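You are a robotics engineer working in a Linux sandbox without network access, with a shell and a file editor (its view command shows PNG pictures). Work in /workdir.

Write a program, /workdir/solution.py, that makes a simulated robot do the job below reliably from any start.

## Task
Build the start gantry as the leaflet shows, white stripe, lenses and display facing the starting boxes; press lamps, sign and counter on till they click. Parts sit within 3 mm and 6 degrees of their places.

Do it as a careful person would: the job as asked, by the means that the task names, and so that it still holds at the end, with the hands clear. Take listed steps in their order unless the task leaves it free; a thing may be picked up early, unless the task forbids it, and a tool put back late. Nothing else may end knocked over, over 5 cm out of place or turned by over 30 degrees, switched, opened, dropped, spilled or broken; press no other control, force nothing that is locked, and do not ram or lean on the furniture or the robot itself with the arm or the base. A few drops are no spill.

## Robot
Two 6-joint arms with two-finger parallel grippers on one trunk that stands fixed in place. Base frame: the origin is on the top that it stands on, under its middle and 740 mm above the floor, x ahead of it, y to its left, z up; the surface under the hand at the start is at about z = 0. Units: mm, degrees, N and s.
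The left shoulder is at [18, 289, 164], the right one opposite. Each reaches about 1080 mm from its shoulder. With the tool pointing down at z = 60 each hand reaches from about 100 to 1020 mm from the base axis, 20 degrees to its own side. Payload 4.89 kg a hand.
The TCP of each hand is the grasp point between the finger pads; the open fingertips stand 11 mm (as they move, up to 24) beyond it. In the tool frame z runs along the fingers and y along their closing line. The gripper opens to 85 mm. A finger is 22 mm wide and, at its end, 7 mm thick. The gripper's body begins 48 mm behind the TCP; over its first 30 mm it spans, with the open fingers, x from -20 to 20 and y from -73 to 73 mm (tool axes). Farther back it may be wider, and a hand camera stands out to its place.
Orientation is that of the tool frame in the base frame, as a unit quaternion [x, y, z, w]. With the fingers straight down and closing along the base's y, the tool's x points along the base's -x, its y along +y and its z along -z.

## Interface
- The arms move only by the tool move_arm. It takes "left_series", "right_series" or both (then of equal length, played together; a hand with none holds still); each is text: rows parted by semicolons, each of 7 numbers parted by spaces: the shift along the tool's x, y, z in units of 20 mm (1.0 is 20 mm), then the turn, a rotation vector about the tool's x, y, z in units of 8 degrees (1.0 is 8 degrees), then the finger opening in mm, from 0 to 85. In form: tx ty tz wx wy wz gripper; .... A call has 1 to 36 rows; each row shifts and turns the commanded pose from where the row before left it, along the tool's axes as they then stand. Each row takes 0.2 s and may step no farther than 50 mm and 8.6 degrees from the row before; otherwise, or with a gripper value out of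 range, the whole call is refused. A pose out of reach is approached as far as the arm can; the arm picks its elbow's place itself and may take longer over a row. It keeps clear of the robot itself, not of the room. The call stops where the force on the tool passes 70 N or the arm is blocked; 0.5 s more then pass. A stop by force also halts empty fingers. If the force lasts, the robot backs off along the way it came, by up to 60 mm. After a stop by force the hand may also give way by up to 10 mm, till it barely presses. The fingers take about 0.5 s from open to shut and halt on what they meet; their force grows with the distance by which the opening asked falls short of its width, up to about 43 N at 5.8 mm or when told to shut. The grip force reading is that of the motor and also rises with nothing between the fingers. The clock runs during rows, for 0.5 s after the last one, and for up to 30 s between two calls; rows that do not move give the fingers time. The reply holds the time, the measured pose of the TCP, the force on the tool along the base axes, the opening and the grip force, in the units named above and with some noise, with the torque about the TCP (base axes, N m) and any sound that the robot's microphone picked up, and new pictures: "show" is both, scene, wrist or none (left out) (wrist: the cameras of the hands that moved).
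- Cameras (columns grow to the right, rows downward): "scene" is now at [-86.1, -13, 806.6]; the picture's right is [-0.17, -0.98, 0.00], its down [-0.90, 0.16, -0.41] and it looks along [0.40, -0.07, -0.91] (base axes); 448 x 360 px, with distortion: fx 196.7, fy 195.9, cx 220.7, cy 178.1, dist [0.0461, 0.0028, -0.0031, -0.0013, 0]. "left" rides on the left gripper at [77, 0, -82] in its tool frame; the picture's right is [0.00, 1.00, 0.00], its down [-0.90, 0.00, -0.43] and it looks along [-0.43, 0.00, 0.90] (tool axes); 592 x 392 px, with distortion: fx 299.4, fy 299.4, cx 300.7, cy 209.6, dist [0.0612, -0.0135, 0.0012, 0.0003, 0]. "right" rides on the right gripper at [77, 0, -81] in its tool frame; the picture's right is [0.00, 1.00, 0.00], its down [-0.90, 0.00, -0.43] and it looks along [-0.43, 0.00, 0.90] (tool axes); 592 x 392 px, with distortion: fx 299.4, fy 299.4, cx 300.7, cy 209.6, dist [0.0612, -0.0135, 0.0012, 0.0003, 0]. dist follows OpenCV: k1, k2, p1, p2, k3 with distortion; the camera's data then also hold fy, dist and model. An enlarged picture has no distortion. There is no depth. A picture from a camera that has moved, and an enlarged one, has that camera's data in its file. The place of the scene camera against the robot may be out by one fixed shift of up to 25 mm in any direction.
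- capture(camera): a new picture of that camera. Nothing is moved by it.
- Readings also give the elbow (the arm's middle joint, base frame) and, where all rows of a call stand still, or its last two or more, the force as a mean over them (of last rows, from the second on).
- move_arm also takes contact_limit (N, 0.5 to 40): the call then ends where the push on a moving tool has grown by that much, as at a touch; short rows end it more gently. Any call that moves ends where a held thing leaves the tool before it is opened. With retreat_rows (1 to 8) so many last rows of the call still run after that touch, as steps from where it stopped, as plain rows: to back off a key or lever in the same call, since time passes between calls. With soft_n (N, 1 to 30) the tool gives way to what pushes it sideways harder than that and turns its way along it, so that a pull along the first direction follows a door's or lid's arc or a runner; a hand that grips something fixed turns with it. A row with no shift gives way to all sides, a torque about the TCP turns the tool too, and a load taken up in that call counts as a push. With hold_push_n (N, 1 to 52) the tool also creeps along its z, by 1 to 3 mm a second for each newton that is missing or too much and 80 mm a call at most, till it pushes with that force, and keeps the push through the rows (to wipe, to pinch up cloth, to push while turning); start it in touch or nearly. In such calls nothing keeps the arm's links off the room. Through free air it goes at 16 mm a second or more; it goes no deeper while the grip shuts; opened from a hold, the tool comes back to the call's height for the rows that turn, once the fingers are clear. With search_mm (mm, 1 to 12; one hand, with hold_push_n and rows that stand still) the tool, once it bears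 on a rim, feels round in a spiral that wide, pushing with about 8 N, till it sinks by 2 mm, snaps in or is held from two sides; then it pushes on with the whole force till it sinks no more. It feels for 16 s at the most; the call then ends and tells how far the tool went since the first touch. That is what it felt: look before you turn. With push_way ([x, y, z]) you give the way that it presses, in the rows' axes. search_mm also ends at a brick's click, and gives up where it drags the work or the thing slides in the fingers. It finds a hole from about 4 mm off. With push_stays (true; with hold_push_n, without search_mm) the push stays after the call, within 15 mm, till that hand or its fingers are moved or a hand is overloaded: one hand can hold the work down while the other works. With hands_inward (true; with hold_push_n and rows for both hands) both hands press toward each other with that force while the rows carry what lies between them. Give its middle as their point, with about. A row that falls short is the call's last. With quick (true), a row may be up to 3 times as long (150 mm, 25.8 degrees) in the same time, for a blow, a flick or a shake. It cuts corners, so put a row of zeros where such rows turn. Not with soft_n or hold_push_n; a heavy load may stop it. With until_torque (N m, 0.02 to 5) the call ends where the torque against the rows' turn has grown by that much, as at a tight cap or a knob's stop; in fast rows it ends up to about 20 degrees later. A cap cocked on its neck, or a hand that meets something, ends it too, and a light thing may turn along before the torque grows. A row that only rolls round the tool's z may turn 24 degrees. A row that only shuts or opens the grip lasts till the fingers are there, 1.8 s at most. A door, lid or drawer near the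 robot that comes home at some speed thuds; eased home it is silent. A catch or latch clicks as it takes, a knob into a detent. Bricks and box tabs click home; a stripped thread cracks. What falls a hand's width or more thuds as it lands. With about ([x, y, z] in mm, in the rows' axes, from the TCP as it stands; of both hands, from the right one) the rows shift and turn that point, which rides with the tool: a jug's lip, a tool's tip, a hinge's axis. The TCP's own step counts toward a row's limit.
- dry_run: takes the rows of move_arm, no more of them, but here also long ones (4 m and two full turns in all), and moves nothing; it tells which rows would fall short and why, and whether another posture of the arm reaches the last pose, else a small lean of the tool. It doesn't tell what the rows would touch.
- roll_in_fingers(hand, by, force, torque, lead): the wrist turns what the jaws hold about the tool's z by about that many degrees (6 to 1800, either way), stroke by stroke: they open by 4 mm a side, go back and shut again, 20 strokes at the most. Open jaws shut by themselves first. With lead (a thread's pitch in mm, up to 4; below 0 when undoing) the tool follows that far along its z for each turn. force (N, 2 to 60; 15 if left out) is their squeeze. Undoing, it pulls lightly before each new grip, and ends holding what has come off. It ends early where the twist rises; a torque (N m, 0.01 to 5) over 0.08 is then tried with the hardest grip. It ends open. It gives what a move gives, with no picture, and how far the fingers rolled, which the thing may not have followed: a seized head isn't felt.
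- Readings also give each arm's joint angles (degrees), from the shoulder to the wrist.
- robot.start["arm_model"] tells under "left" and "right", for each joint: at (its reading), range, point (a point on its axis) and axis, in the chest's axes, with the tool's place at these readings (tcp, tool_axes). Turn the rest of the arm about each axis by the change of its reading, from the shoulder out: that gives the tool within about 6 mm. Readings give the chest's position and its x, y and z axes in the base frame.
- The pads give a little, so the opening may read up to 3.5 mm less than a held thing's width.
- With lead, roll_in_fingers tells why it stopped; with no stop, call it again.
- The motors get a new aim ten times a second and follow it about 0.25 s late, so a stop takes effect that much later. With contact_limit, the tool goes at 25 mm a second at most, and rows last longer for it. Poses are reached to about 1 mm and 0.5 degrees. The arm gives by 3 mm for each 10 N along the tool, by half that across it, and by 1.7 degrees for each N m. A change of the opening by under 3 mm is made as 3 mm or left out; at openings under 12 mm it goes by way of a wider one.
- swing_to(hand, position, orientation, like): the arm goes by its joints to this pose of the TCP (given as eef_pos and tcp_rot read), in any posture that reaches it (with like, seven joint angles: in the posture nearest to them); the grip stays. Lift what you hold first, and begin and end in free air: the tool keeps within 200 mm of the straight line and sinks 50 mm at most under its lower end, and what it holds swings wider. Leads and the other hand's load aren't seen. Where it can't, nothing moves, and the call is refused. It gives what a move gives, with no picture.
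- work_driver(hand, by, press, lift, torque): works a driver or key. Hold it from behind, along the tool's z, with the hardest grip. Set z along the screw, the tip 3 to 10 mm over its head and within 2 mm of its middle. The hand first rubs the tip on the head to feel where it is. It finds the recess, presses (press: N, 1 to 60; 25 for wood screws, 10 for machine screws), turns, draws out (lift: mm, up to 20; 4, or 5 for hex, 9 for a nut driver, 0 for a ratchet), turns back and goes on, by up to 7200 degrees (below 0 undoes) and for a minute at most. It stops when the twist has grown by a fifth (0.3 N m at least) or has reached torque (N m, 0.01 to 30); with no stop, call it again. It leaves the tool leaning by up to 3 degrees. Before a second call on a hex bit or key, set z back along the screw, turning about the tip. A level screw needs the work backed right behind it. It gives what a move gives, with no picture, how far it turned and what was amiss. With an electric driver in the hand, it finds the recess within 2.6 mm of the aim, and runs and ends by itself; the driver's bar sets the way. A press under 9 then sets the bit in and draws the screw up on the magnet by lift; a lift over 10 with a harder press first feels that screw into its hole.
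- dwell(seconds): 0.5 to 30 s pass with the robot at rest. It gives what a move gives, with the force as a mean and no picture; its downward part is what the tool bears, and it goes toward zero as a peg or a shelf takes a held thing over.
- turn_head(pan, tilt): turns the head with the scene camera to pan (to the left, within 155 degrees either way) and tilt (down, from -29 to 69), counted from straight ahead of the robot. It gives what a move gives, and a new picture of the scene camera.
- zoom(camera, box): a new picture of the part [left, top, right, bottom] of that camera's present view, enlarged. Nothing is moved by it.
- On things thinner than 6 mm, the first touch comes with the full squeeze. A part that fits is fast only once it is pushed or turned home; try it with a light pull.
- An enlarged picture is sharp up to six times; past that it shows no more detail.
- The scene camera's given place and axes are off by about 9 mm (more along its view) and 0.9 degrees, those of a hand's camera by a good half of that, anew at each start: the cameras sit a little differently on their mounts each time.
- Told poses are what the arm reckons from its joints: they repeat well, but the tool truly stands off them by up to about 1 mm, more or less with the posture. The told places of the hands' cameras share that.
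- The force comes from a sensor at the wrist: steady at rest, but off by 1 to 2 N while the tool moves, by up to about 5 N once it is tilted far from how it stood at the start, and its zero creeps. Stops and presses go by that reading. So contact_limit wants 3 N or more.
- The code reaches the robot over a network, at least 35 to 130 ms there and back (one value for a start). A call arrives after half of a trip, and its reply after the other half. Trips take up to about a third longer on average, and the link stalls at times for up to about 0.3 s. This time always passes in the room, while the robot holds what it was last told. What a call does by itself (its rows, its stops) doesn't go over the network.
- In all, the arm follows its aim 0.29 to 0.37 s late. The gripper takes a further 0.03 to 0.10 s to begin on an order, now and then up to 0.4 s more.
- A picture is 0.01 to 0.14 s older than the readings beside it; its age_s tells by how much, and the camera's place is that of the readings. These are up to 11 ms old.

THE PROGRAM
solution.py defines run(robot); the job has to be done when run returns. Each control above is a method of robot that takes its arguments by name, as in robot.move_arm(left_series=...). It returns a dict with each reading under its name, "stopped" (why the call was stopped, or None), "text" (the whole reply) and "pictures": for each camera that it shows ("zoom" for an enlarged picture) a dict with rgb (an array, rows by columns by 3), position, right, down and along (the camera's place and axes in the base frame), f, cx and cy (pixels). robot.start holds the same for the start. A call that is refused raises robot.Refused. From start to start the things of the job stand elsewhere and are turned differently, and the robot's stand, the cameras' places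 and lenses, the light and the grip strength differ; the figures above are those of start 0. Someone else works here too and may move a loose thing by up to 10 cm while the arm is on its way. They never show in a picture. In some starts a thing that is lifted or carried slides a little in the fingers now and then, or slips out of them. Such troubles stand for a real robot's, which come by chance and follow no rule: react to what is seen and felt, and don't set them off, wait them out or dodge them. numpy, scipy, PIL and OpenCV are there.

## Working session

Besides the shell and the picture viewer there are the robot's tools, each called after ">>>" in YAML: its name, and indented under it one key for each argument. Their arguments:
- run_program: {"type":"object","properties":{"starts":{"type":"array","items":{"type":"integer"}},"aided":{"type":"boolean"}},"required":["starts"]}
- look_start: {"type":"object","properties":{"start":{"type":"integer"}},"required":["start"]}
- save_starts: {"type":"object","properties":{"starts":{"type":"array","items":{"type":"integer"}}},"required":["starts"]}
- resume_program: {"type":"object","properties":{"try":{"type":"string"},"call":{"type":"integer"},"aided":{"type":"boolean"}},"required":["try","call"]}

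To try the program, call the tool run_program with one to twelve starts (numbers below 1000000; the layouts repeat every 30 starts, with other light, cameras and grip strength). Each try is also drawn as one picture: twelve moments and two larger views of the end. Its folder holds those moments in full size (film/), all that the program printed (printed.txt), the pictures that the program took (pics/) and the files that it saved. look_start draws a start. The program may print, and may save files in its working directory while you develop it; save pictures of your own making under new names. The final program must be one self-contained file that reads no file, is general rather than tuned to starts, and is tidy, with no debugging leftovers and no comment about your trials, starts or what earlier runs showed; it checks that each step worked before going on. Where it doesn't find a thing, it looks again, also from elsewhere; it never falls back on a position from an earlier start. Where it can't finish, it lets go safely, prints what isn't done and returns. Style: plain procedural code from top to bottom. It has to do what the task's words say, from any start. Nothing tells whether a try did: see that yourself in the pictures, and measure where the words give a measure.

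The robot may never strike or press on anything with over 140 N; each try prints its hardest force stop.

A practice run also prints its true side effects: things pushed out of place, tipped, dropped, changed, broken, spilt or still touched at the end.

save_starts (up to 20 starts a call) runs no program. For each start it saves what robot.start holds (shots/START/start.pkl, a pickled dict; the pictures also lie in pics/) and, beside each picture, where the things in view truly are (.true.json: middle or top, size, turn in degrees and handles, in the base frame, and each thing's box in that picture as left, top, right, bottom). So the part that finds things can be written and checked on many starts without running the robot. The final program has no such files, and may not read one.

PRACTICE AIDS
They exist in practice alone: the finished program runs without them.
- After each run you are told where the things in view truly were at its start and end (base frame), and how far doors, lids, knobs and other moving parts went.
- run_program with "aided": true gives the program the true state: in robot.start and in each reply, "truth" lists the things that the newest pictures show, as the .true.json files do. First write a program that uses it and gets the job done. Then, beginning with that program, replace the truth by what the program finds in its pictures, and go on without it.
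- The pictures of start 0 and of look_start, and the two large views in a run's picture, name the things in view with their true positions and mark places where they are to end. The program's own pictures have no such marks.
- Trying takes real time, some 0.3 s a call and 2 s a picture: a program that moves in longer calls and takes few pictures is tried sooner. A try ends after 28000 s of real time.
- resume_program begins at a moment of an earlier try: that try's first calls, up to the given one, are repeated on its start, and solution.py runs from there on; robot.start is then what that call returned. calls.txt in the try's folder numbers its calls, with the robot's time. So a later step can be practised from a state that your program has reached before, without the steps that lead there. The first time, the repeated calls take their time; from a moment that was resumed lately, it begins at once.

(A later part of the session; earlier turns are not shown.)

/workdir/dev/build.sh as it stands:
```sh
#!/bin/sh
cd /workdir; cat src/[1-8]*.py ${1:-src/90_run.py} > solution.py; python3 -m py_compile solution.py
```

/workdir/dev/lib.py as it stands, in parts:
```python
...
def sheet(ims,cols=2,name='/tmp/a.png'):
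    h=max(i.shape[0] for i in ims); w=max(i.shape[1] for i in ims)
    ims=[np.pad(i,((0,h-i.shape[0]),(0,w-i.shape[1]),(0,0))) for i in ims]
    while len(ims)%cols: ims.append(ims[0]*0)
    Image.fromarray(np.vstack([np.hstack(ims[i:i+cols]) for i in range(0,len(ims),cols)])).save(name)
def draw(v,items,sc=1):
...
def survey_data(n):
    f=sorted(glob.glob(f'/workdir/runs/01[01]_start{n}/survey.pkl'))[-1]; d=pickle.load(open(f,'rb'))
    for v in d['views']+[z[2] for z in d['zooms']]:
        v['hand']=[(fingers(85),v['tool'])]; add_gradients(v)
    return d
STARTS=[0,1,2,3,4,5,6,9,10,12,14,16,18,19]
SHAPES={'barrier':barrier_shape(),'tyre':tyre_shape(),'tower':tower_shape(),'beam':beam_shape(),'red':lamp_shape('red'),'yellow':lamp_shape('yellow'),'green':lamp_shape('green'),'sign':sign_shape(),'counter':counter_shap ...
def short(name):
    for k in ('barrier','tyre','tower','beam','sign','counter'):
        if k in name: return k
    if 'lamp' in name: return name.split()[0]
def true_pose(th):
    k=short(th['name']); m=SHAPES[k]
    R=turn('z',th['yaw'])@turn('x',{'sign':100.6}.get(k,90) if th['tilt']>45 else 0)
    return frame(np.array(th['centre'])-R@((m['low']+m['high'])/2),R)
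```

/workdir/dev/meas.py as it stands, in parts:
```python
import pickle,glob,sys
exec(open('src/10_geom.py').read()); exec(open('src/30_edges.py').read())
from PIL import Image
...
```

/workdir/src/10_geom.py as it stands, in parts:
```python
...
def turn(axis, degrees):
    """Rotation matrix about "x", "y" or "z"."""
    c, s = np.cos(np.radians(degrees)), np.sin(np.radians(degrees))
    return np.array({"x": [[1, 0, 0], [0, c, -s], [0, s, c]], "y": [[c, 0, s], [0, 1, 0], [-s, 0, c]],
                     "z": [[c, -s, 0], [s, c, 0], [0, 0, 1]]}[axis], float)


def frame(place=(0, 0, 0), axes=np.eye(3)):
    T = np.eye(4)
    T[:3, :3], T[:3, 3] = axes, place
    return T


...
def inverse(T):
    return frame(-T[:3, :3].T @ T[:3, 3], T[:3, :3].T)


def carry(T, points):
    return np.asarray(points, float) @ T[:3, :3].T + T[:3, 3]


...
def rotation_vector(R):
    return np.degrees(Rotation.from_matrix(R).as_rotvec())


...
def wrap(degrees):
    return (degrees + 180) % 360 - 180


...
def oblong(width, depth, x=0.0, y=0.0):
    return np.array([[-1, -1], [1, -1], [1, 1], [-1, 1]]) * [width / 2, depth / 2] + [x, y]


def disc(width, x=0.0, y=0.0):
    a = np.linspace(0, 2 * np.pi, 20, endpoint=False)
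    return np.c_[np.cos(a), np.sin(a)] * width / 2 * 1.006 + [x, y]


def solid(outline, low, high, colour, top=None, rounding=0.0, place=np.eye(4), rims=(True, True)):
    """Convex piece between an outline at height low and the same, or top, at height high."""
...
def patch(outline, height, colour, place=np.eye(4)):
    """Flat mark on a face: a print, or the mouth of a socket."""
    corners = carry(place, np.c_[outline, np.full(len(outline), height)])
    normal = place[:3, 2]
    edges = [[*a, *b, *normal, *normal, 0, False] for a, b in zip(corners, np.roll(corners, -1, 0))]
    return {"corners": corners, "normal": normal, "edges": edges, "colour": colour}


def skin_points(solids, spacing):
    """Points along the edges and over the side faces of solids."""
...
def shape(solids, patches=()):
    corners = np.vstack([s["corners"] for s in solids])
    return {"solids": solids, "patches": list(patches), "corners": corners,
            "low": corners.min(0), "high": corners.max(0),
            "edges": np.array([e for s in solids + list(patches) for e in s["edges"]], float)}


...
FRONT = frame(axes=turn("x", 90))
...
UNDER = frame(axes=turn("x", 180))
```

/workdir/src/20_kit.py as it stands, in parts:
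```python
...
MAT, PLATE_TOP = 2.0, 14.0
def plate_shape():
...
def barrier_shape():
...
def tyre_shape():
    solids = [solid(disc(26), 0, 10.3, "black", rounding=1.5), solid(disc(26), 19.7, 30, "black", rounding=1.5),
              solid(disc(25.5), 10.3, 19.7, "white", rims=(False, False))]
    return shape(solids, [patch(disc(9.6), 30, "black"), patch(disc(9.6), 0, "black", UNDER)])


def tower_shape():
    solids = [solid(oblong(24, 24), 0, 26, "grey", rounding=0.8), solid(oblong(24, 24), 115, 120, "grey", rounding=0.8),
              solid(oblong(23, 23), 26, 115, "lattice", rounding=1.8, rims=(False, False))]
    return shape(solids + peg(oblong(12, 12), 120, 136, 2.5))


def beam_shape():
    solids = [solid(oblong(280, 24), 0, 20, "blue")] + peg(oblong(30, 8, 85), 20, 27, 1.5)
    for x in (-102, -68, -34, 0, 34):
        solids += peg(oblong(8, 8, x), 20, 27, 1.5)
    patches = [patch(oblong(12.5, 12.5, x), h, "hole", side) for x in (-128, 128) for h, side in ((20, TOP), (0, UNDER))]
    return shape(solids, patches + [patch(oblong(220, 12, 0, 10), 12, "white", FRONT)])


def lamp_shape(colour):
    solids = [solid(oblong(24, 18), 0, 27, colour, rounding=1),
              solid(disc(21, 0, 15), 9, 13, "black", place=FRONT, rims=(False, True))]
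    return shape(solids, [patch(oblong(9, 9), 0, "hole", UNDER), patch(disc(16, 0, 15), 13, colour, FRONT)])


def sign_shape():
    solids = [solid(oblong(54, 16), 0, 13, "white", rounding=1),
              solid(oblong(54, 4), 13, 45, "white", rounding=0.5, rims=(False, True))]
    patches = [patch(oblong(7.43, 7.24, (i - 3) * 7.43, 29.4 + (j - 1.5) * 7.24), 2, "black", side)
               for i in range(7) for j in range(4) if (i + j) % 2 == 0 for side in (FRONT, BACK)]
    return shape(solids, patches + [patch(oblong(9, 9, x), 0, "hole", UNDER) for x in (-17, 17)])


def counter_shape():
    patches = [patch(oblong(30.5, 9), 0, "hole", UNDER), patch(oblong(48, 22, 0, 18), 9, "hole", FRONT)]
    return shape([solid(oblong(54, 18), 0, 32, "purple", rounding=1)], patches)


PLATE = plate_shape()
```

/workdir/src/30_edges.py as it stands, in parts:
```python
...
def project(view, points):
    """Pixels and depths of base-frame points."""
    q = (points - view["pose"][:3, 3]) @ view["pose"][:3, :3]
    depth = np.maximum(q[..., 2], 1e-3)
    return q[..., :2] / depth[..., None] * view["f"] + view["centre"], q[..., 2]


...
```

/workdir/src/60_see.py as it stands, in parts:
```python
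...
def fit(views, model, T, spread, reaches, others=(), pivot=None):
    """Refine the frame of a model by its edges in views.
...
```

```bash
cd /workdir
python3 - <<'E'
p='src/20_kit.py'; s=open(p).read()
s=s.replace('''    solids = [solid(oblong(24, 18), 0, 27, colour, rounding=1),
              solid(disc(21, 0, 15), 9, 13, "black", place=FRONT, rims=(False, True))]
    return shape(solids, [patch(oblong(9, 9), 0, "hole", UNDER), patch(disc(16, 0, 15), 13, colour, FRONT)])''','''    solids = [solid(oblong(24, 18), 0, 27, colour, rounding=1),
              solid(disc(21, 0, 15), 9, 13, "any", place=FRONT, rims=(False, True))]
    return shape(solids, [patch(oblong(9, 9), 0, "any", UNDER), patch(disc(16, 0, 15), 13, "any", FRONT)])''')
s=s.replace('"hole"','"any"').replace('"white"','"pale"').replace('"grey"','"pale"').replace('"lattice"','"pale"').replace('"black"','"dark"')
s=s[:s.index('PLATE = plate_shape()')]+'''def kind(name, model, colours, rests, turns, bulk, grips, last_grips):
    """All that is known of a sort of part.

    colours: those that tell it from the table. rests: turns from upright into the other ways it can lie.
    turns: how often it looks the same in a turn about z. bulk: boxes (width, depth, y, low, high) round it.
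    grips: (closing axis, width, middle of the pads); the first last_grips of them serve to put it in its place.
    """
    bulk = [solid(oblong(w, d, 0, y), low, high, "any") for w, d, y, low, high in bulk]
    return {**model, "name": name, "colours": colours, "rests": [np.eye(3)] + [turn(*r) for r in rests],
            "turns": turns, "bulk": bulk, "skin": skin_points(bulk, 9), "grips": grips, "last_grips": last_grips,
            "middle": (model["low"] + model["high"]) / 2, "radius": np.linalg.norm(model["high"] - model["low"]) / 2}


BOX_RESTS = [("x", 90), ("x", -90), ("y", 90), ("y", -90), ("x", 180)]
PLATE = plate_shape()
BARRIER = kind("barrier", barrier_shape(), ["red"], [("y", 101), ("x", 180)], 2,
               [(20, 100, 0, 0, 14.5), (12, 100, 0, 14.5, 30)],
               [("x", 12, (0, y, 23)) for y in (0, -16, 16, -34, 34)] + [("z", 30, (0, y, 15)) for y in (0, -30, 30)], 5)
TYRE = kind("tyre stack", tyre_shape(), ["dark"], [("x", 90)], 24, [(26, 26, 0, 0, 30)], [("y", 26, (0, 0, 18))], 1)
TOWER = kind("tower", tower_shape(), ["pale"], [("x", 90)], 4, [(24, 24, 0, 0, 120), (12, 12, 0, 120, 136)],
             [("y", 24, (0, 0, z)) for z in (108, 70, 20)], 1)
BEAM = kind("beam", beam_shape(), ["blue"], [("x", 90), ("x", -90), ("x", 180)], 1,
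            [(280, 24, 0, 0, 20), (210, 8, 0, 20, 27)],
            [("y", 24, (x, 0, 11)) for x in (0, -20, 20, -45, 45, -75, 75)] + [("z", 20, (x, 0, 10)) for x in (17, -51)], 5)
LAMPS = [kind(colour + " lamp", lamp_shape(colour), [colour], BOX_RESTS, 1, [(24, 22, -2, 0, 27)],
              [("y", 22, (0, -2, 16)), ("x", 24, (0, 0, 14)), ("z", 27, (0, 0, 13.5))], 1) for colour in ("red", "yellow", "green")]
SIGN = kind("sign", sign_shape(), ["pale", "dark"], [("x", 100.6), ("y", 90)], 2, [(54, 16, 0, 0, 13), (54, 4, 0, 13, 45)],
            [("y", 16, (0, 0, 10)), ("x", 54, (0, 0, 12))], 1)
COUNTER = kind("lap counter", counter_shape(), ["purple"], BOX_RESTS, 1, [(54, 18, 0, 0, 32)],
               [("y", 18, (0, 0, 19)), ("x", 54, (0, 0, 16)), ("z", 32, (0, 0, 16))], 1)
'''
open(p,'w').write(s)
for p in ('src/10_geom.py','src/40_arm.py'):
    s=open(p).read()
    s=s.replace('"grey"','"pale"').replace('"black"','"dark"')
    open(p,'w').write(s)
p='dev/lib.py'; s=open(p).read()
s=s.replace("SHAPES={'barrier':barrier_shape(),'tyre':tyre_shape(),'tower':tower_shape(),'beam':beam_shape(),'red':lamp_shape('red'),'yellow':lamp_shape('yellow'),'green':lamp_shape('green'),'sign':sign_shape(),'counter':counter_shape()}","SHAPES={'barrier':BARRIER,'tyre':TYRE,'tower':TOWER,'beam':BEAM,'red':LAMPS[0],'yellow':LAMPS[1],'green':LAMPS[2],'sign':SIGN,'counter':COUNTER}")
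open(p,'w').write(s)
E
cat > src/65_find.py <<'E'


# ---------------------------------------------------------------- finding parts

def ramp(x, zero, one):
    return np.clip((x - zero) / (one - zero), 0, 1).astype(np.float32)


def colour_maps(view):
    """For each colour of the kit and of the table, how much each pixel is of it (0 to 1)."""
    h, s, v = cv2.split(cv2.cvtColor((view["rgb"] * view["gains"] / 255).astype(np.float32), cv2.COLOR_RGB2HSV))
    hues = {"red": (0, 10, 0.53), "yellow": (48, 10, 0.55), "green": (139, 11, 0.57), "blue": (222, 14, 0.45),
            "purple": (263, 14, 0.36), "mat": (156, 18, 0.24), "wood": (23, 12, 0.2)}
    maps = {name: ramp(np.abs(wrap(h - hue)), half + 6, half) * ramp(s, least - 0.05, least + 0.05) * ramp(v, 0.06, 0.14)
            for name, (hue, half, least) in hues.items()}
    maps["mat"] *= 1 - maps["green"]
    maps["dark"] = ramp(v, 0.35, 0.26) * np.maximum(ramp(s, 0.36, 0.26), ramp(v, 0.16, 0.1))
    maps["pale"] = ramp(s, 0.31, 0.22) * ramp(v, 0.26, 0.35)
    return maps


def outlines(view, model, T):
    """Outlines (pixels) and colours of a model's pieces, the farthest first."""
    eye = carry(inverse(T), view["pose"][:3, 3])
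    pieces = sorted(model["solids"], key=lambda s: -np.linalg.norm(s["corners"].mean(0) - eye))
    pieces += [p for p in model["patches"] if (eye - p["corners"][0]) @ p["normal"] > 0]
    pixels, depth = project(view, carry(T, np.vstack([p["corners"] for p in pieces])))
    cuts = np.cumsum([len(p["corners"]) for p in pieces])
    return [(np.clip(pixels[cut - len(p["corners"]):cut], -9000, 9000), p["colour"]) for p, cut in zip(pieces, cuts)
            if depth[cut - len(p["corners"]):cut].max() > 10]


def fill(image, pixels, value):
    cv2.fillConvexPoly(image, cv2.convexHull(np.round(pixels * 16).astype(np.int32)), value, shift=4)


def covered(view, things, grow):
    """Mask of the pixels that these (model, frame) pairs cover, grown by so many pixels."""
    mask = np.zeros(view["rgb"].shape[:2], np.uint8)
    for model, T in things:
        for pixels, _ in outlines(view, model, T):
            fill(mask, pixels, 1)
    return cv2.dilate(mask, np.ones((2 * grow + 1,) * 2, np.uint8)) > 0


def at_height(view, pixel, height):
    """The point at this height that a pixel shows."""
    ray = view["pose"][:3, :3] @ [*(pixel - view["centre"]) / view["f"], 1]
    return view["pose"][:3, 3] + ray * (height - view["pose"][2, 3]) / min(ray[2], -0.05)


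def resting(kind, axes, x, y, floor=MAT):
    """Frame of a part that lies turned by axes with its middle over x, y."""
    middle = axes @ kind["middle"]
    return frame([x - middle[0], y - middle[1], floor - (kind["corners"] @ axes[2]).min()], axes)


def middle_of(part):
    return carry(part["pose"], part["kind"]["middle"])


def seeds(view, maps, kind, unknown):
    """Pixels round which there is enough of a kind's colours."""
    scale = view["f"] / view["pose"][2, 3]
    key = sum(maps[c] for c in kind["colours"])
    broad = cv2.morphologyEx((key > 0.5).astype(np.uint8), cv2.MORPH_OPEN, np.ones((int(65 * scale),) * 2, np.uint8))
    density = cv2.GaussianBlur(key * (1 - broad) * ~unknown, (0, 0), 7 * scale)
    found = []
    while density.max() > 0.4 and len(found) < 14:
        row, column = np.unravel_index(density.argmax(), density.shape)
        found.append(np.array([column, row], float))
        cv2.circle(density, (int(column), int(row)), int(max(24, 0.6 * kind["radius"]) * scale), 0, -1)
    return found


def colour_pattern(view, kind, T, names):
    """Weights that ask for a part's colours where it shows at T and for others round it; and their corner."""
    pieces = outlines(view, kind, T)
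    pixels = np.vstack([p for p, _ in pieces])
    corner = np.floor(pixels.min(0)).astype(int) - 4
    labels = np.zeros((np.ceil(pixels.max(0)).astype(int) + 5 - corner)[::-1], np.uint8)
    for pixels, colour in pieces:
        fill(labels, pixels - corner, names.index(colour) + 1 if colour in names else 9)
    ring = (cv2.dilate(labels, np.ones((7, 7), np.uint8)) > 0) & (labels == 0)
    pattern = np.dstack([(labels == k + 1) - 0.5 * ring * (name in kind["colours"]) for k, name in enumerate(names)])
    return (pattern / np.abs(pattern).sum()).astype(np.float32), corner


def colour_guesses(view, maps, kind, seed, unknown):
    """Ways in which a part may lie near a pixel, going by colours: (likeness, frame), the likeliest first."""
    names = sorted({p["colour"] for p in kind["solids"] + kind["patches"]} - {"any"})
    slack, rim = int((8 + 0.55 * kind["radius"]) * view["f"] / view["pose"][2, 3]), 400
    image = np.pad(np.dstack([(2 * maps[name] - 1) * ~unknown for name in names]), ((rim, rim), (rim, rim), (0, 0)))
    guesses = []
    for k, rest in enumerate(kind["rests"]):
        span = 360 / (kind["turns"] if abs(rest[2, 2]) > 0.99 else 1)
        height = carry(resting(kind, rest, 0, 0), kind["middle"])[2]
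        x, y, _ = at_height(view, seed, height)
        tries = []
        for yaw in np.linspace(0, span, int(np.ceil(span / min(15, 400 / kind["radius"]))), endpoint=False):
            axes = turn("z", yaw) @ rest
            pattern, corner = colour_pattern(view, kind, resting(kind, axes, x, y), names)
            left, top = corner + rim - slack
            window = image[max(top, 0):top + len(pattern) + 2 * slack, max(left, 0):left + pattern.shape[1] + 2 * slack]
            if window.shape[:2] != (len(pattern) + 2 * slack, pattern.shape[1] + 2 * slack):
                continue
            _, likeness, _, best = cv2.minMaxLoc(cv2.matchTemplate(window, pattern, cv2.TM_CCORR))
            tries.append((likeness, resting(kind, axes, *at_height(view, seed + best - slack, height)[:2])))
        guesses += [t for i, t in enumerate(tries) if t[0] >= max(tries[i - 1][0], tries[(i + 1) % len(tries)][0])]
    return sorted(guesses, key=lambda guess: -guess[0])
E
cat > /tmp/t.py <<'E'
exec(open('/workdir/dev/lib.py').read())
for n in map(int,sys.argv[1:]):
    d=survey_data(n); t0=time.time()
    truth=[(short(t['name']),np.array(t['centre'])) for t in d['truth'].values() if short(t['name'])]
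    best={i:0 for i in range(len(truth))}; false=[]
    for v in d['views']:
        maps=colour_maps(v); unknown=covered(v,v['hand']+[(PLATE,d['plate'])],2)
        for k,kd in SHAPES.items():
            for s in seeds(v,maps,kd,unknown):
                g=colour_guesses(v,maps,kd,s,unknown)
                if not g: continue
                c=carry(g[0][1],kd['middle'])
                m=[i for i,(kk,cc) in enumerate(truth) if kk==k and np.linalg.norm(cc-c)<12]
                if m: best[m[0]]=max(best[m[0]],g[0][0])
                elif g[0][0]>0.5: false.append((k,round(g[0][0],2),c.round().astype(int).tolist()))
    print(n,round(time.time()-t0),' '.join(f"{truth[i][0][:3]} {b:.2f}" for i,b in best.items()))
    print('   false',len(false),sorted(false,key=lambda f:-f[1])[:6])
E
python3 /tmp/t.py 2 4 12
```

```text
2 58 bar 0.77 tyr 0.00 tow 0.00 bar 0.74 tow 0.83 bea 0.73 red 0.95 yel 0.92 gre 0.93 sig 0.65 tyr 0.00 cou 0.85
   false 62 [('red', 0.93, [471, 72, 16]), ('red', 0.86, [549, 73, 16]), ('tower', 0.83, [233, 276, 14]), ('red', 0.83, [523, -202, 16]), ('counter', 0.83, [186, -528, 29]), ('tower', 0.82, [261, 255, 14])]
4 81 bar 0.79 tyr 0.00 tow 0.75 bar 0.73 tyr 0.00 bea 0.85 red 0.83 yel 0.93 gre 0.91 sig 0.55 cou 0.79 tow 0.81
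   false 76 [('red', 0.94, [133, -231, 16]), ('red', 0.91, [406, -474, 16]), ('red', 0.89, [418, -474, 16]), ('red', 0.87, [133, -231, 14]), ('counter', 0.86, [507, -284, 29]), ('tower', 0.86, [338, 98, 14])]
12 74 bar 0.82 tyr 0.65 tow 0.76 bar 0.77 tyr 0.00 tow 0.63 bea 0.71 red 0.93 yel 0.93 gre 0.87 sig 0.57 cou 0.88
   false 63 [('red', 0.94, [133, -115, 16]), ('red', 0.91, [188, -170, 16]), ('red', 0.88, [475, -355, 16]), ('tower', 0.82, [473, 426, 14]), ('tower', 0.82, [575, -348, 70]), ('red', 0.82, [465, -355, 16])]
```

```bash
cd /workdir; cat > /tmp/t.py <<'E'
exec(open('/workdir/dev/lib.py').read())
PAL={'red':(255,0,0),'yellow':(255,255,0),'green':(0,255,0),'blue':(0,0,255),'purple':(200,0,255),'mat':(0,90,70),'wood':(110,60,20),'dark':(0,255,255),'pale':(255,255,255)}
ims=[]
for n,i in ((2,1),(4,3),(12,4)):
    d=survey_data(n); v=d['views'][i]; maps=colour_maps(v)
    unknown=covered(v,v['hand']+[(PLATE,d['plate'])],2)
    im=np.clip(sum(maps[k][...,None]*np.array(c) for k,c in PAL.items()),0,255)*(1-.6*unknown[...,None])
    im=im.astype(np.uint8)
    for s in seeds(v,maps,TYRE,unknown): cv2.circle(im,tuple(s.astype(int).tolist()),4,(255,0,255),-1)
    ims+=[v['rgb'],im]
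sheet(ims,2)
E
python3 /tmp/t.py
```

```text
(no output)
```

View /tmp/a.png

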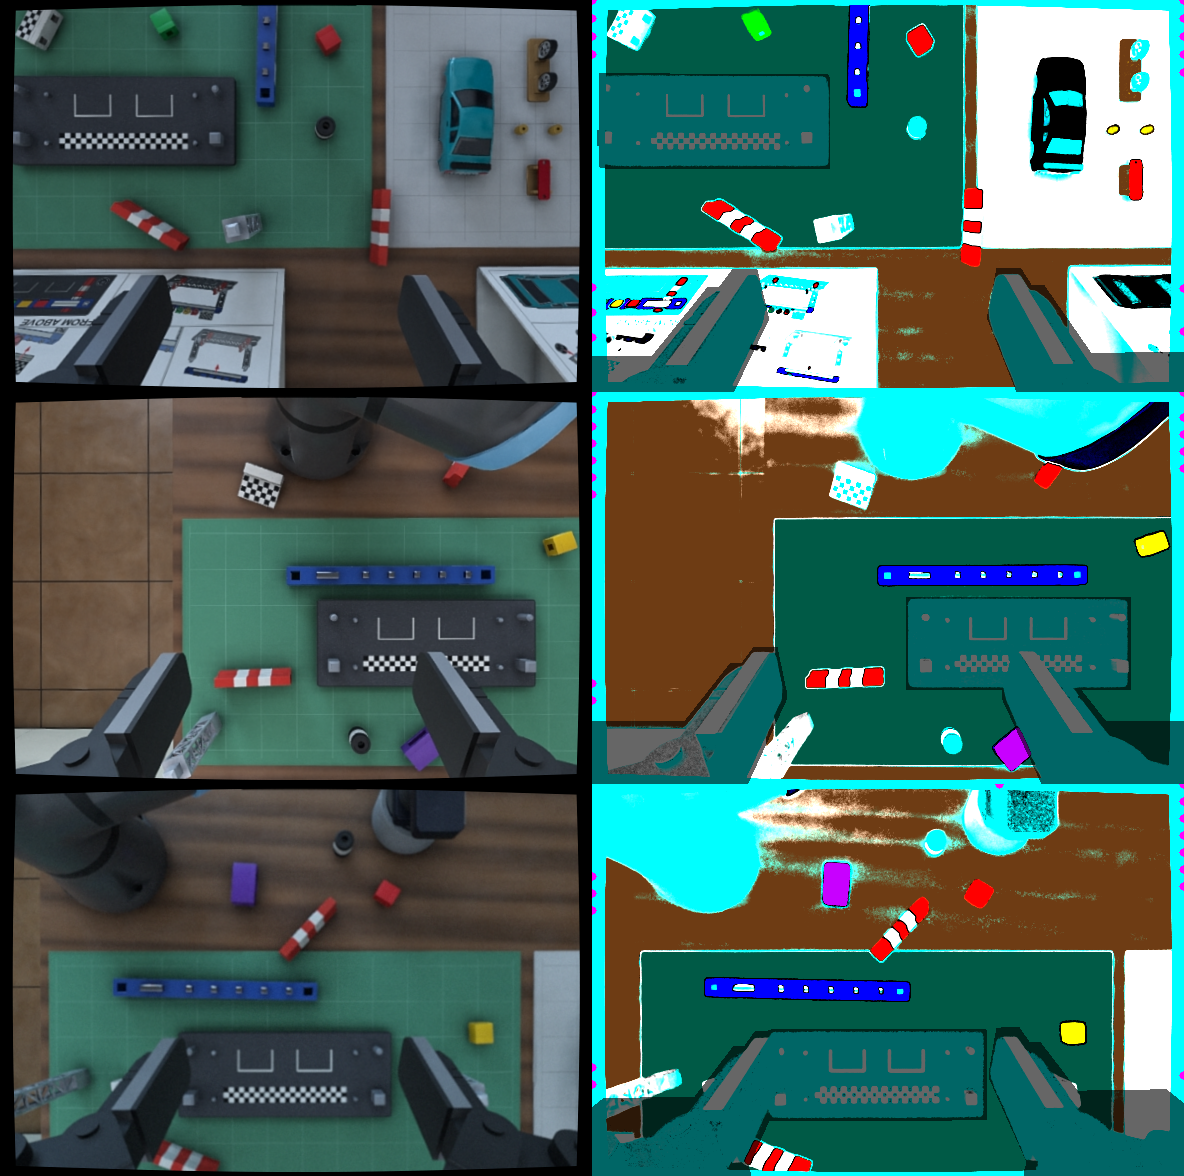

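```bash
cd /workdir; python3 - <<'E'
p='src/65_find.py'; s=open(p).read()
s=s.replace('"wood": (23, 12, 0.2)}','"wood": (22, 14, 0.13)}')
s=s.replace('''np.maximum(ramp(s, 0.36, 0.26), ramp(v, 0.16, 0.1))''','''np.maximum(ramp(s, 0.36, 0.26), ramp(v, 0.16, 0.1)) * (1 - maps["wood"])''')
s=s.replace('''ramp(s, 0.31, 0.22) * ramp(v, 0.26, 0.35)''','''ramp(s, 0.31, 0.22) * ramp(v, 0.26, 0.35) * (1 - maps["wood"])''')
a=s.index('def colour_guesses')
s=s[:a]+'''def colour_guesses(view, maps, kind, seed, unknown, rests):
    """Ways in which a part may lie near a pixel, going by colours: (likeness, frame), the likeliest first."""
    names = sorted({p["colour"] for p in kind["solids"] + kind["patches"]} - {"any"})
    slack, rim = int((8 + 0.55 * kind["radius"]) * view["f"] / view["pose"][2, 3]), 400
    image = np.pad(np.dstack([(2 * maps[name] - 1) * ~unknown for name in names]), ((rim, rim), (rim, rim), (0, 0)))

    def best_shift(axes, pixel, slack):
        height = carry(resting(kind, axes, 0, 0), kind["middle"])[2]
        pattern, corner = colour_pattern(view, kind, resting(kind, axes, *at_height(view, pixel, height)[:2]), names)
        (left, top), (rows, columns) = np.maximum(corner + rim - slack, 0), np.add(pattern.shape[:2], 2 * slack)
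        window = image[top:top + rows, left:left + columns]
        if window.shape[:2] != (rows, columns):
            return -1, axes, pixel, None
        _, likeness, _, best = cv2.minMaxLoc(cv2.matchTemplate(window, pattern, cv2.TM_CCORR))
        pixel = pixel + best - slack
        return likeness, axes, pixel, resting(kind, axes, *at_height(view, pixel, height)[:2])

    rough = []
    for rest in rests:
        span = 360 // kind["turns"] if abs(rest[2, 2]) > 0.99 else 360
        tries = [best_shift(turn("z", yaw) @ rest, seed, slack) for yaw in range(0, span, 15)]
        rough += [t for i, t in enumerate(tries) if t[0] >= max(0.1, tries[i - 1][0], tries[(i + 1) % len(tries)][0])]
    guesses = []
    for best in sorted(rough, key=lambda t: -t[0])[:4 * len(rests) if kind["radius"] < 40 else 4]:
        for step in (7, 3.5, 2, 1)[:1 + int(np.log2(kind["radius"] / 15))]:
            best = max((best_shift(turn("z", a) @ best[1], best[2], 4 + slack // 6) for a in (0, -step, step)), key=lambda t: t[0])
        guesses.append((best[0], best[3]))
    guesses.sort(key=lambda guess: -guess[0])
    return [guess for guess in guesses if guess[0] > max(0.4, guesses[0][0] - 0.2)]


def refit(view, kind, T, reach, others):
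    """Fit a part that lies on the table: its frame, the share of its edges found, and their balance of evidence."""
    reaches = [r for r in (6, 4, 2.5, 1.5, 1, 0.7) if r <= reach]
    T, found, matches = fit([view], kind, T, [6, 6, 0.4, 0.4, 0.4, 6], reaches, others)
    T, found, matches = fit([view], kind, T, [2, 2, 0.15, 2, 2, 3], (1, 0.7), others)
    return T, found, (2 * found - 1) * sum(len(m["hit"]) for m in matches)
'''
open(p,'w').write(s)
E
cat >> dev/lib.py <<'E'
def pose_error(kd,T,T0):
    c=np.linalg.norm(carry(T,kd['middle'])-carry(T0,kd['middle']))
    a=min(np.linalg.norm(rotation_vector((T[:3,:3]@turn('z',360*i/kd['turns'])).T@T0[:3,:3])) for i in range(kd['turns']))
    return c,a
E
cat > /tmp/t.py <<'E'
exec(open('/workdir/dev/lib.py').read())
ALL=int(sys.argv[1])
for n in map(int,sys.argv[2:]):
    d=survey_data(n); t0=time.time(); out=[]
    for key,i,z in d['zooms']:
        th=d['truth'][key]; k=short(th['name']); kd=SHAPES[k]; T0=true_pose(th); v=d['views'][i]
        maps=colour_maps(v); unknown=covered(v,v['hand']+[(PLATE,d['plate'])],2)|(cv2.dilate((v['rgb'].max(2)==0).astype(np.uint8),np.ones((5,5)))>0)
        px=project(v,np.array(th['centre']))[0]
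        ss=sorted(seeds(v,maps,kd,unknown),key=lambda s:np.linalg.norm(s-px))
        g=colour_guesses(v,maps,kd,ss[0],unknown,kd['rests'] if ALL else kd['rests'][:2]) if ss else []
        if not g: out.append(f'{k[:3]} NONE'); continue
        r=sorted([(*refit(z,kd,T,4,[]),l) for l,T in g],key=lambda r:-r[2])
        e=[pose_error(kd,q[0],T0) for q in r]
        good=[q for q,x in zip(r,e) if x[0]<4 and x[1]<10]; bad=[q for q,x in zip(r,e) if not(x[0]<4 and x[1]<10)]
        out.append(f"{k[:3]} l{g[0][0]:.2f} f{r[0][1]:.2f} {good[0][2] if good else -99:.0f}/{bad[0][2] if bad else 0:.0f}"+('' if e[0][0]<4 and e[0][1]<10 else f' BAD({e[0][0]:.0f},{e[0][1]:.0f})'))
    print(n,round(time.time()-t0),'|'.join(out))
E
python3 /tmp/t.py 0 0 1 2 3 4 5 6 & python3 /tmp/t.py 0 9 10 12 14 16 18 19; wait
```

```text
9 2 tow l0.48 f0.55 25/0|red l0.77 f0.92 101/119 BAD(1,180)|yel l0.90 f0.94 105/104|gre l0.89 f0.93 133/116|tyr l0.72 f0.93 176/0|bar l0.75 f0.80 267/0|bar l0.72 f0.88 315/0|tow l0.74 f0.70 72/0|tyr l0.66 f0.84 142/0|bea l0.71 f0.78 236/48|sig l0.67 f0.91 456/0|cou l0.82 f0.98 170/136
10 2 bar l0.71 f0.85 263/-149|tyr l0.60 f0.95 179/0|tow l0.81 f0.75 87/0|red l0.89 f0.96 110/89|gre l0.87 f0.91 116/100|yel l0.92 f0.96 148/129|bar l0.70 f0.90 306/0|tow l0.82 f0.70 68/0|sig l0.66 f0.88 413/44|tyr l0.70 f0.97 141/0|cou l0.86 f0.99 159/157|bea l0.71 f0.83 335/-96
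12 2 bar l0.78 f0.88 285/-157|tow l0.85 f0.64 47/0|red l0.91 f0.91 131/133 BAD(2,179)|yel l0.93 f0.98 90/68|gre l0.84 f0.75 65/50|bar l0.75 f0.86 200/0|tyr l0.70 f0.85 132/0|tow l0.73 f0.33 -99/-86 BAD(2,11)|sig l0.57 f0.94 444/-138|bea l0.77 f0.68 146/77|tyr l0.62 f0.67 78/0|cou l0.88 f0.86 188/187
14 2 bar l0.77 f0.83 241/0|tow l0.82 f0.74 112/0|yel l0.90 f0.97 113/75|tyr l0.72 f0.87 133/0|red l0.86 f0.93 127/119|gre l0.89 f0.95 120/102|bar l0.71 f0.90 286/0|tow l0.82 f0.57 -99/4 BAD(175,92)|sig l0.69 f0.95 492/0|cou l0.69 f0.73 92/96 BAD(1,180)|tyr l0.62 f0.84 141/0|bea l0.76 f0.76 207/130
16 2 tyr l0.55 f0.99 138/0|tow l0.77 f0.82 156/0|bea l0.76 f0.84 222/144|gre l0.90 f0.99 90/90|red l0.91 f0.42 -99/-26 BAD(3,120)|bar l0.81 f0.91 299/0|tyr l0.70 f0.96 131/0|tow l0.89 f0.70 74/0|sig l0.59 f0.96 522/-38|bar l0.73 f0.83 247/0|yel l0.92 f0.57 25/18|cou l0.84 f0.64 38/45 BAD(3,179)
18 2 bar l0.72 f0.87 215/0|tyr l0.57 f0.00 -99/-0 BAD(265,4)|tow l0.85 f0.80 113/0|yel l0.90 f0.94 110/70|gre l0.90 f0.94 118/83|red l0.90 f0.98 115/113|sig l0.66 f0.95 486/40|bar l0.70 f0.89 230/0|tyr l0.56 f0.86 158/0|tow l0.80 f0.71 73/0|bea l0.67 f0.82 206/117|cou l0.77 f0.92 169/119
19 2 bar l0.77 f0.94 320/0|bea l0.74 f0.82 201/134|yel l0.91 f0.94 131/117|tyr l0.72 f0.97 199/0|tow l0.92 f0.82 73/0|red l0.95 f0.97 91/68|gre l0.88 f0.91 113/97|bar l0.66 f0.77 173/0|tyr l0.64 f1.00 205/0|tow l0.81 f0.48 -7/-89|sig l0.69 f0.90 460/116|cou l0.83 f0.74 111/111
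0 2 tyr l0.68 f0.91 186/0|tow l0.82 f0.75 104/0|red l0.93 f1.00 91/85|yel l0.92 f0.96 122/116|bar l0.82 f0.93 307/0|bar l0.71 f0.73 223/0|gre l0.89 f0.95 118/94|tyr l0.74 f0.95 127/0|tow l0.88 f0.87 96/0|sig l0.67 f0.91 449/0|cou l0.82 f0.98 193/125|bea l0.70 f0.76 165/121
1 2 bar l0.44 f0.79 138/0|tow l0.40 f0.77 104/0|yel l0.92 f0.97 109/71|gre l0.84 f0.83 90/80|tyr l0.71 f0.92 169/0|red l0.90 f0.98 111/93|bar l0.54 f0.92 239/0|tyr l0.66 f0.95 186/0|tow l0.72 f0.78 87/0|cou l0.84 f0.99 129/124|bea l0.75 f0.82 267/245|sig l0.73 f0.89 455/13
2 2 tyr l0.60 f0.99 211/0|bea l0.64 f0.77 162/106|red l0.95 f0.98 70/93 BAD(1,180)|gre l0.92 f0.93 133/144 BAD(2,180)|bar l0.78 f0.92 288/0|tow l0.70 f0.00 -99/-0 BAD(132,12)|bar l0.74 f0.91 339/0|tow l0.70 f0.66 72/0|tyr l0.65 f0.97 132/0|yel l0.92 f0.94 109/123 BAD(3,180)|sig l0.72 f0.97 508/18|cou l0.82 f0.73 108/83
3 2 tyr l0.65 f0.99 188/0|tow l0.48 f0.49 -4/-82|red l0.95 f0.98 115/36|gre l0.88 f0.98 110/89|bar l0.75 f0.47 -21/0|yel l0.94 f0.92 87/99 BAD(0,179)|cou l0.75 f0.91 202/140|tow l0.81 f0.75 78/0|sig l0.69 f0.00 -99/-0 BAD(224,108)|bar l0.74 f0.74 136/0|tyr l0.57 f0.93 179/0|bea l0.63 f0.80 302/135
4 2 bar l0.81 f0.93 331/-77|tow l0.61 f0.45 -22/-40|yel l0.93 f1.00 92/92 BAD(0,180)|gre l0.90 f0.99 125/125|tyr l0.72 f0.90 179/0|red l0.81 f0.93 138/111|bar l0.72 f0.82 258/0|tyr l0.65 f0.96 168/0|tow l0.81 f0.77 116/-98|cou l0.80 f0.94 172/189 BAD(1,180)|bea l0.83 f0.85 227/131|sig l0.64 f0.94 511/0
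5 2 bar l0.72 f0.91 328/0|tyr l0.61 f0.99 180/0|bea l0.76 f0.84 222/132|red l0.89 f0.94 152/144|gre l0.78 f0.88 -29/125 BAD(2,180)|tow l0.87 f0.83 93/0|cou l0.79 f0.96 155/147|bar l0.78 f0.91 235/0|tyr l0.68 f0.86 160/0|tow l0.63 f0.77 97/0|sig l0.74 f0.93 503/0|yel l0.91 f0.62 37/1
6 2 tyr l0.59 f0.99 184/0|tow l0.74 f0.64 66/0|gre l0.89 f0.96 132/125|cou l0.86 f0.99 203/142|bar l0.71 f0.92 260/0|red l0.82 f0.94 152/104|yel l0.93 f1.00 94/94 BAD(0,180)|bar l0.73 f0.93 249/0|tyr l0.61 f0.91 175/0|tow l0.74 f0.75 78/0|sig l0.62 f0.91 507/51|bea NONE
```

```bash
cd /workdir; cat > /tmp/t2.py <<'E'
exec(open('/workdir/dev/lib.py').read())
ims=[]
for n,k,j in ((2,'tower',0),(3,'sign',0),(14,'tower',1),(18,'tyre',0),(6,'beam',0),(16,'red',0),(12,'tower',1),(19,'tower',1),(3,'barrier',0),(4,'tower',0)):
    d=survey_data(n); key,i,z=[q for q in d['zooms'] if short(q[0][0])==k][j]
    th=d['truth'][key]; kd=SHAPES[k]; T0=true_pose(th); v=d['views'][i]
    maps=colour_maps(v); unknown=covered(v,v['hand']+[(PLATE,d['plate'])],2)|(cv2.dilate((v['rgb'].max(2)==0).astype(np.uint8),np.ones((5,5)))>0)
    im=v['rgb'].copy()
    for s in seeds(v,maps,kd,unknown): cv2.circle(im,tuple(s.astype(int).tolist()),3,(255,0,255),-1)
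    cv2.circle(im,tuple(project(v,np.array(th['centre']))[0].astype(int).tolist()),25,(255,255,0),1)
    T,f,_=refit(z,kd,T0,4,[])
    ims+=[cv2.resize(np.hstack([im,draw(z,[(kd,T)])[:,100:492]]),None,fx=.75,fy=.75,interpolation=cv2.INTER_AREA)]; print(n,k,round(f,2))
sheet(ims,2)
E
python3 /tmp/t2.py
```

```text
Traceback (most recent call last):
  File "/tmp/t2.py", line 11, in <module>
    ims+=[cv2.resize(np.hstack([im,draw(z,[(kd,T)])[:,100:492]]),None,fx=.75,fy=.75,interpolation=cv2.INTER_AREA)]; print(n,k,round(f,2))
                     ~~~~~~~~~^^^^^^^^^^^^^^^^^^^^^^^^^^^^^^^^^^
ValueError: all the input array dimensions except for the concatenation axis must match exactly, but along dimension 0, the array at index 0 has size 392 and the array at index 1 has size 393
```

View /tmp/a.png

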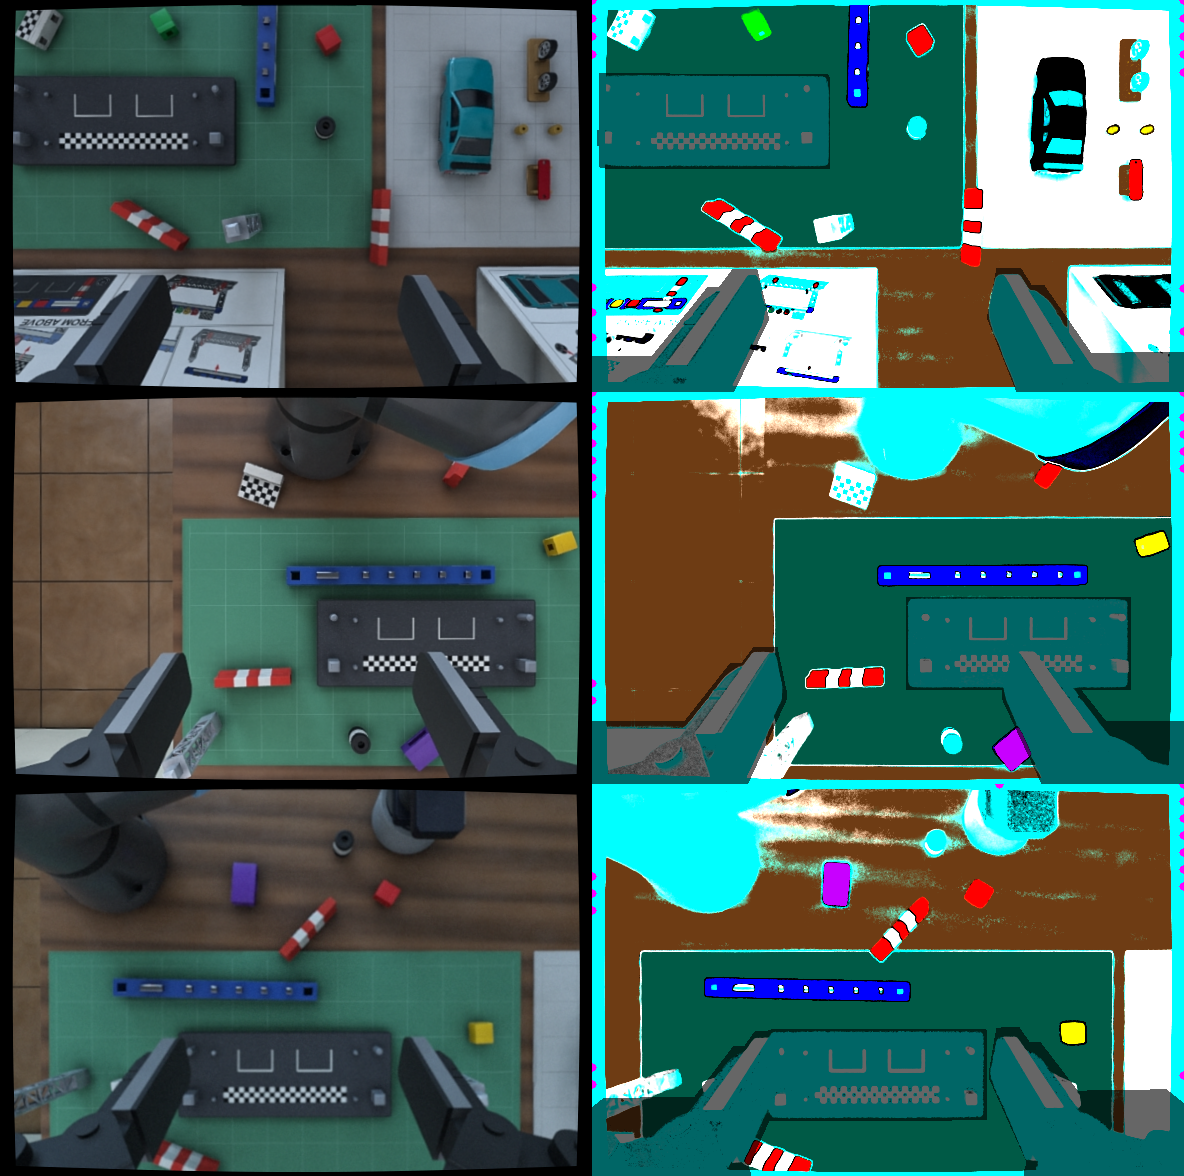

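```bash
cd /workdir; sed -i 's/draw(z,\[(kd,T)\])\[:,100:492\]/cv2.resize(draw(z,[(kd,T)]),(592,392))[:,100:492]/' /tmp/t2.py; python3 /tmp/t2.py | tr '\n' ';'
```

```text
2 tower 0.79;3 sign 0.89;14 tower 0.74;18 tyre 0.96;6 beam 0.54;16 red 0.92;12 tower 0.61;19 tower 0.69;3 barrier 0.46;4 tower 0.56;
```

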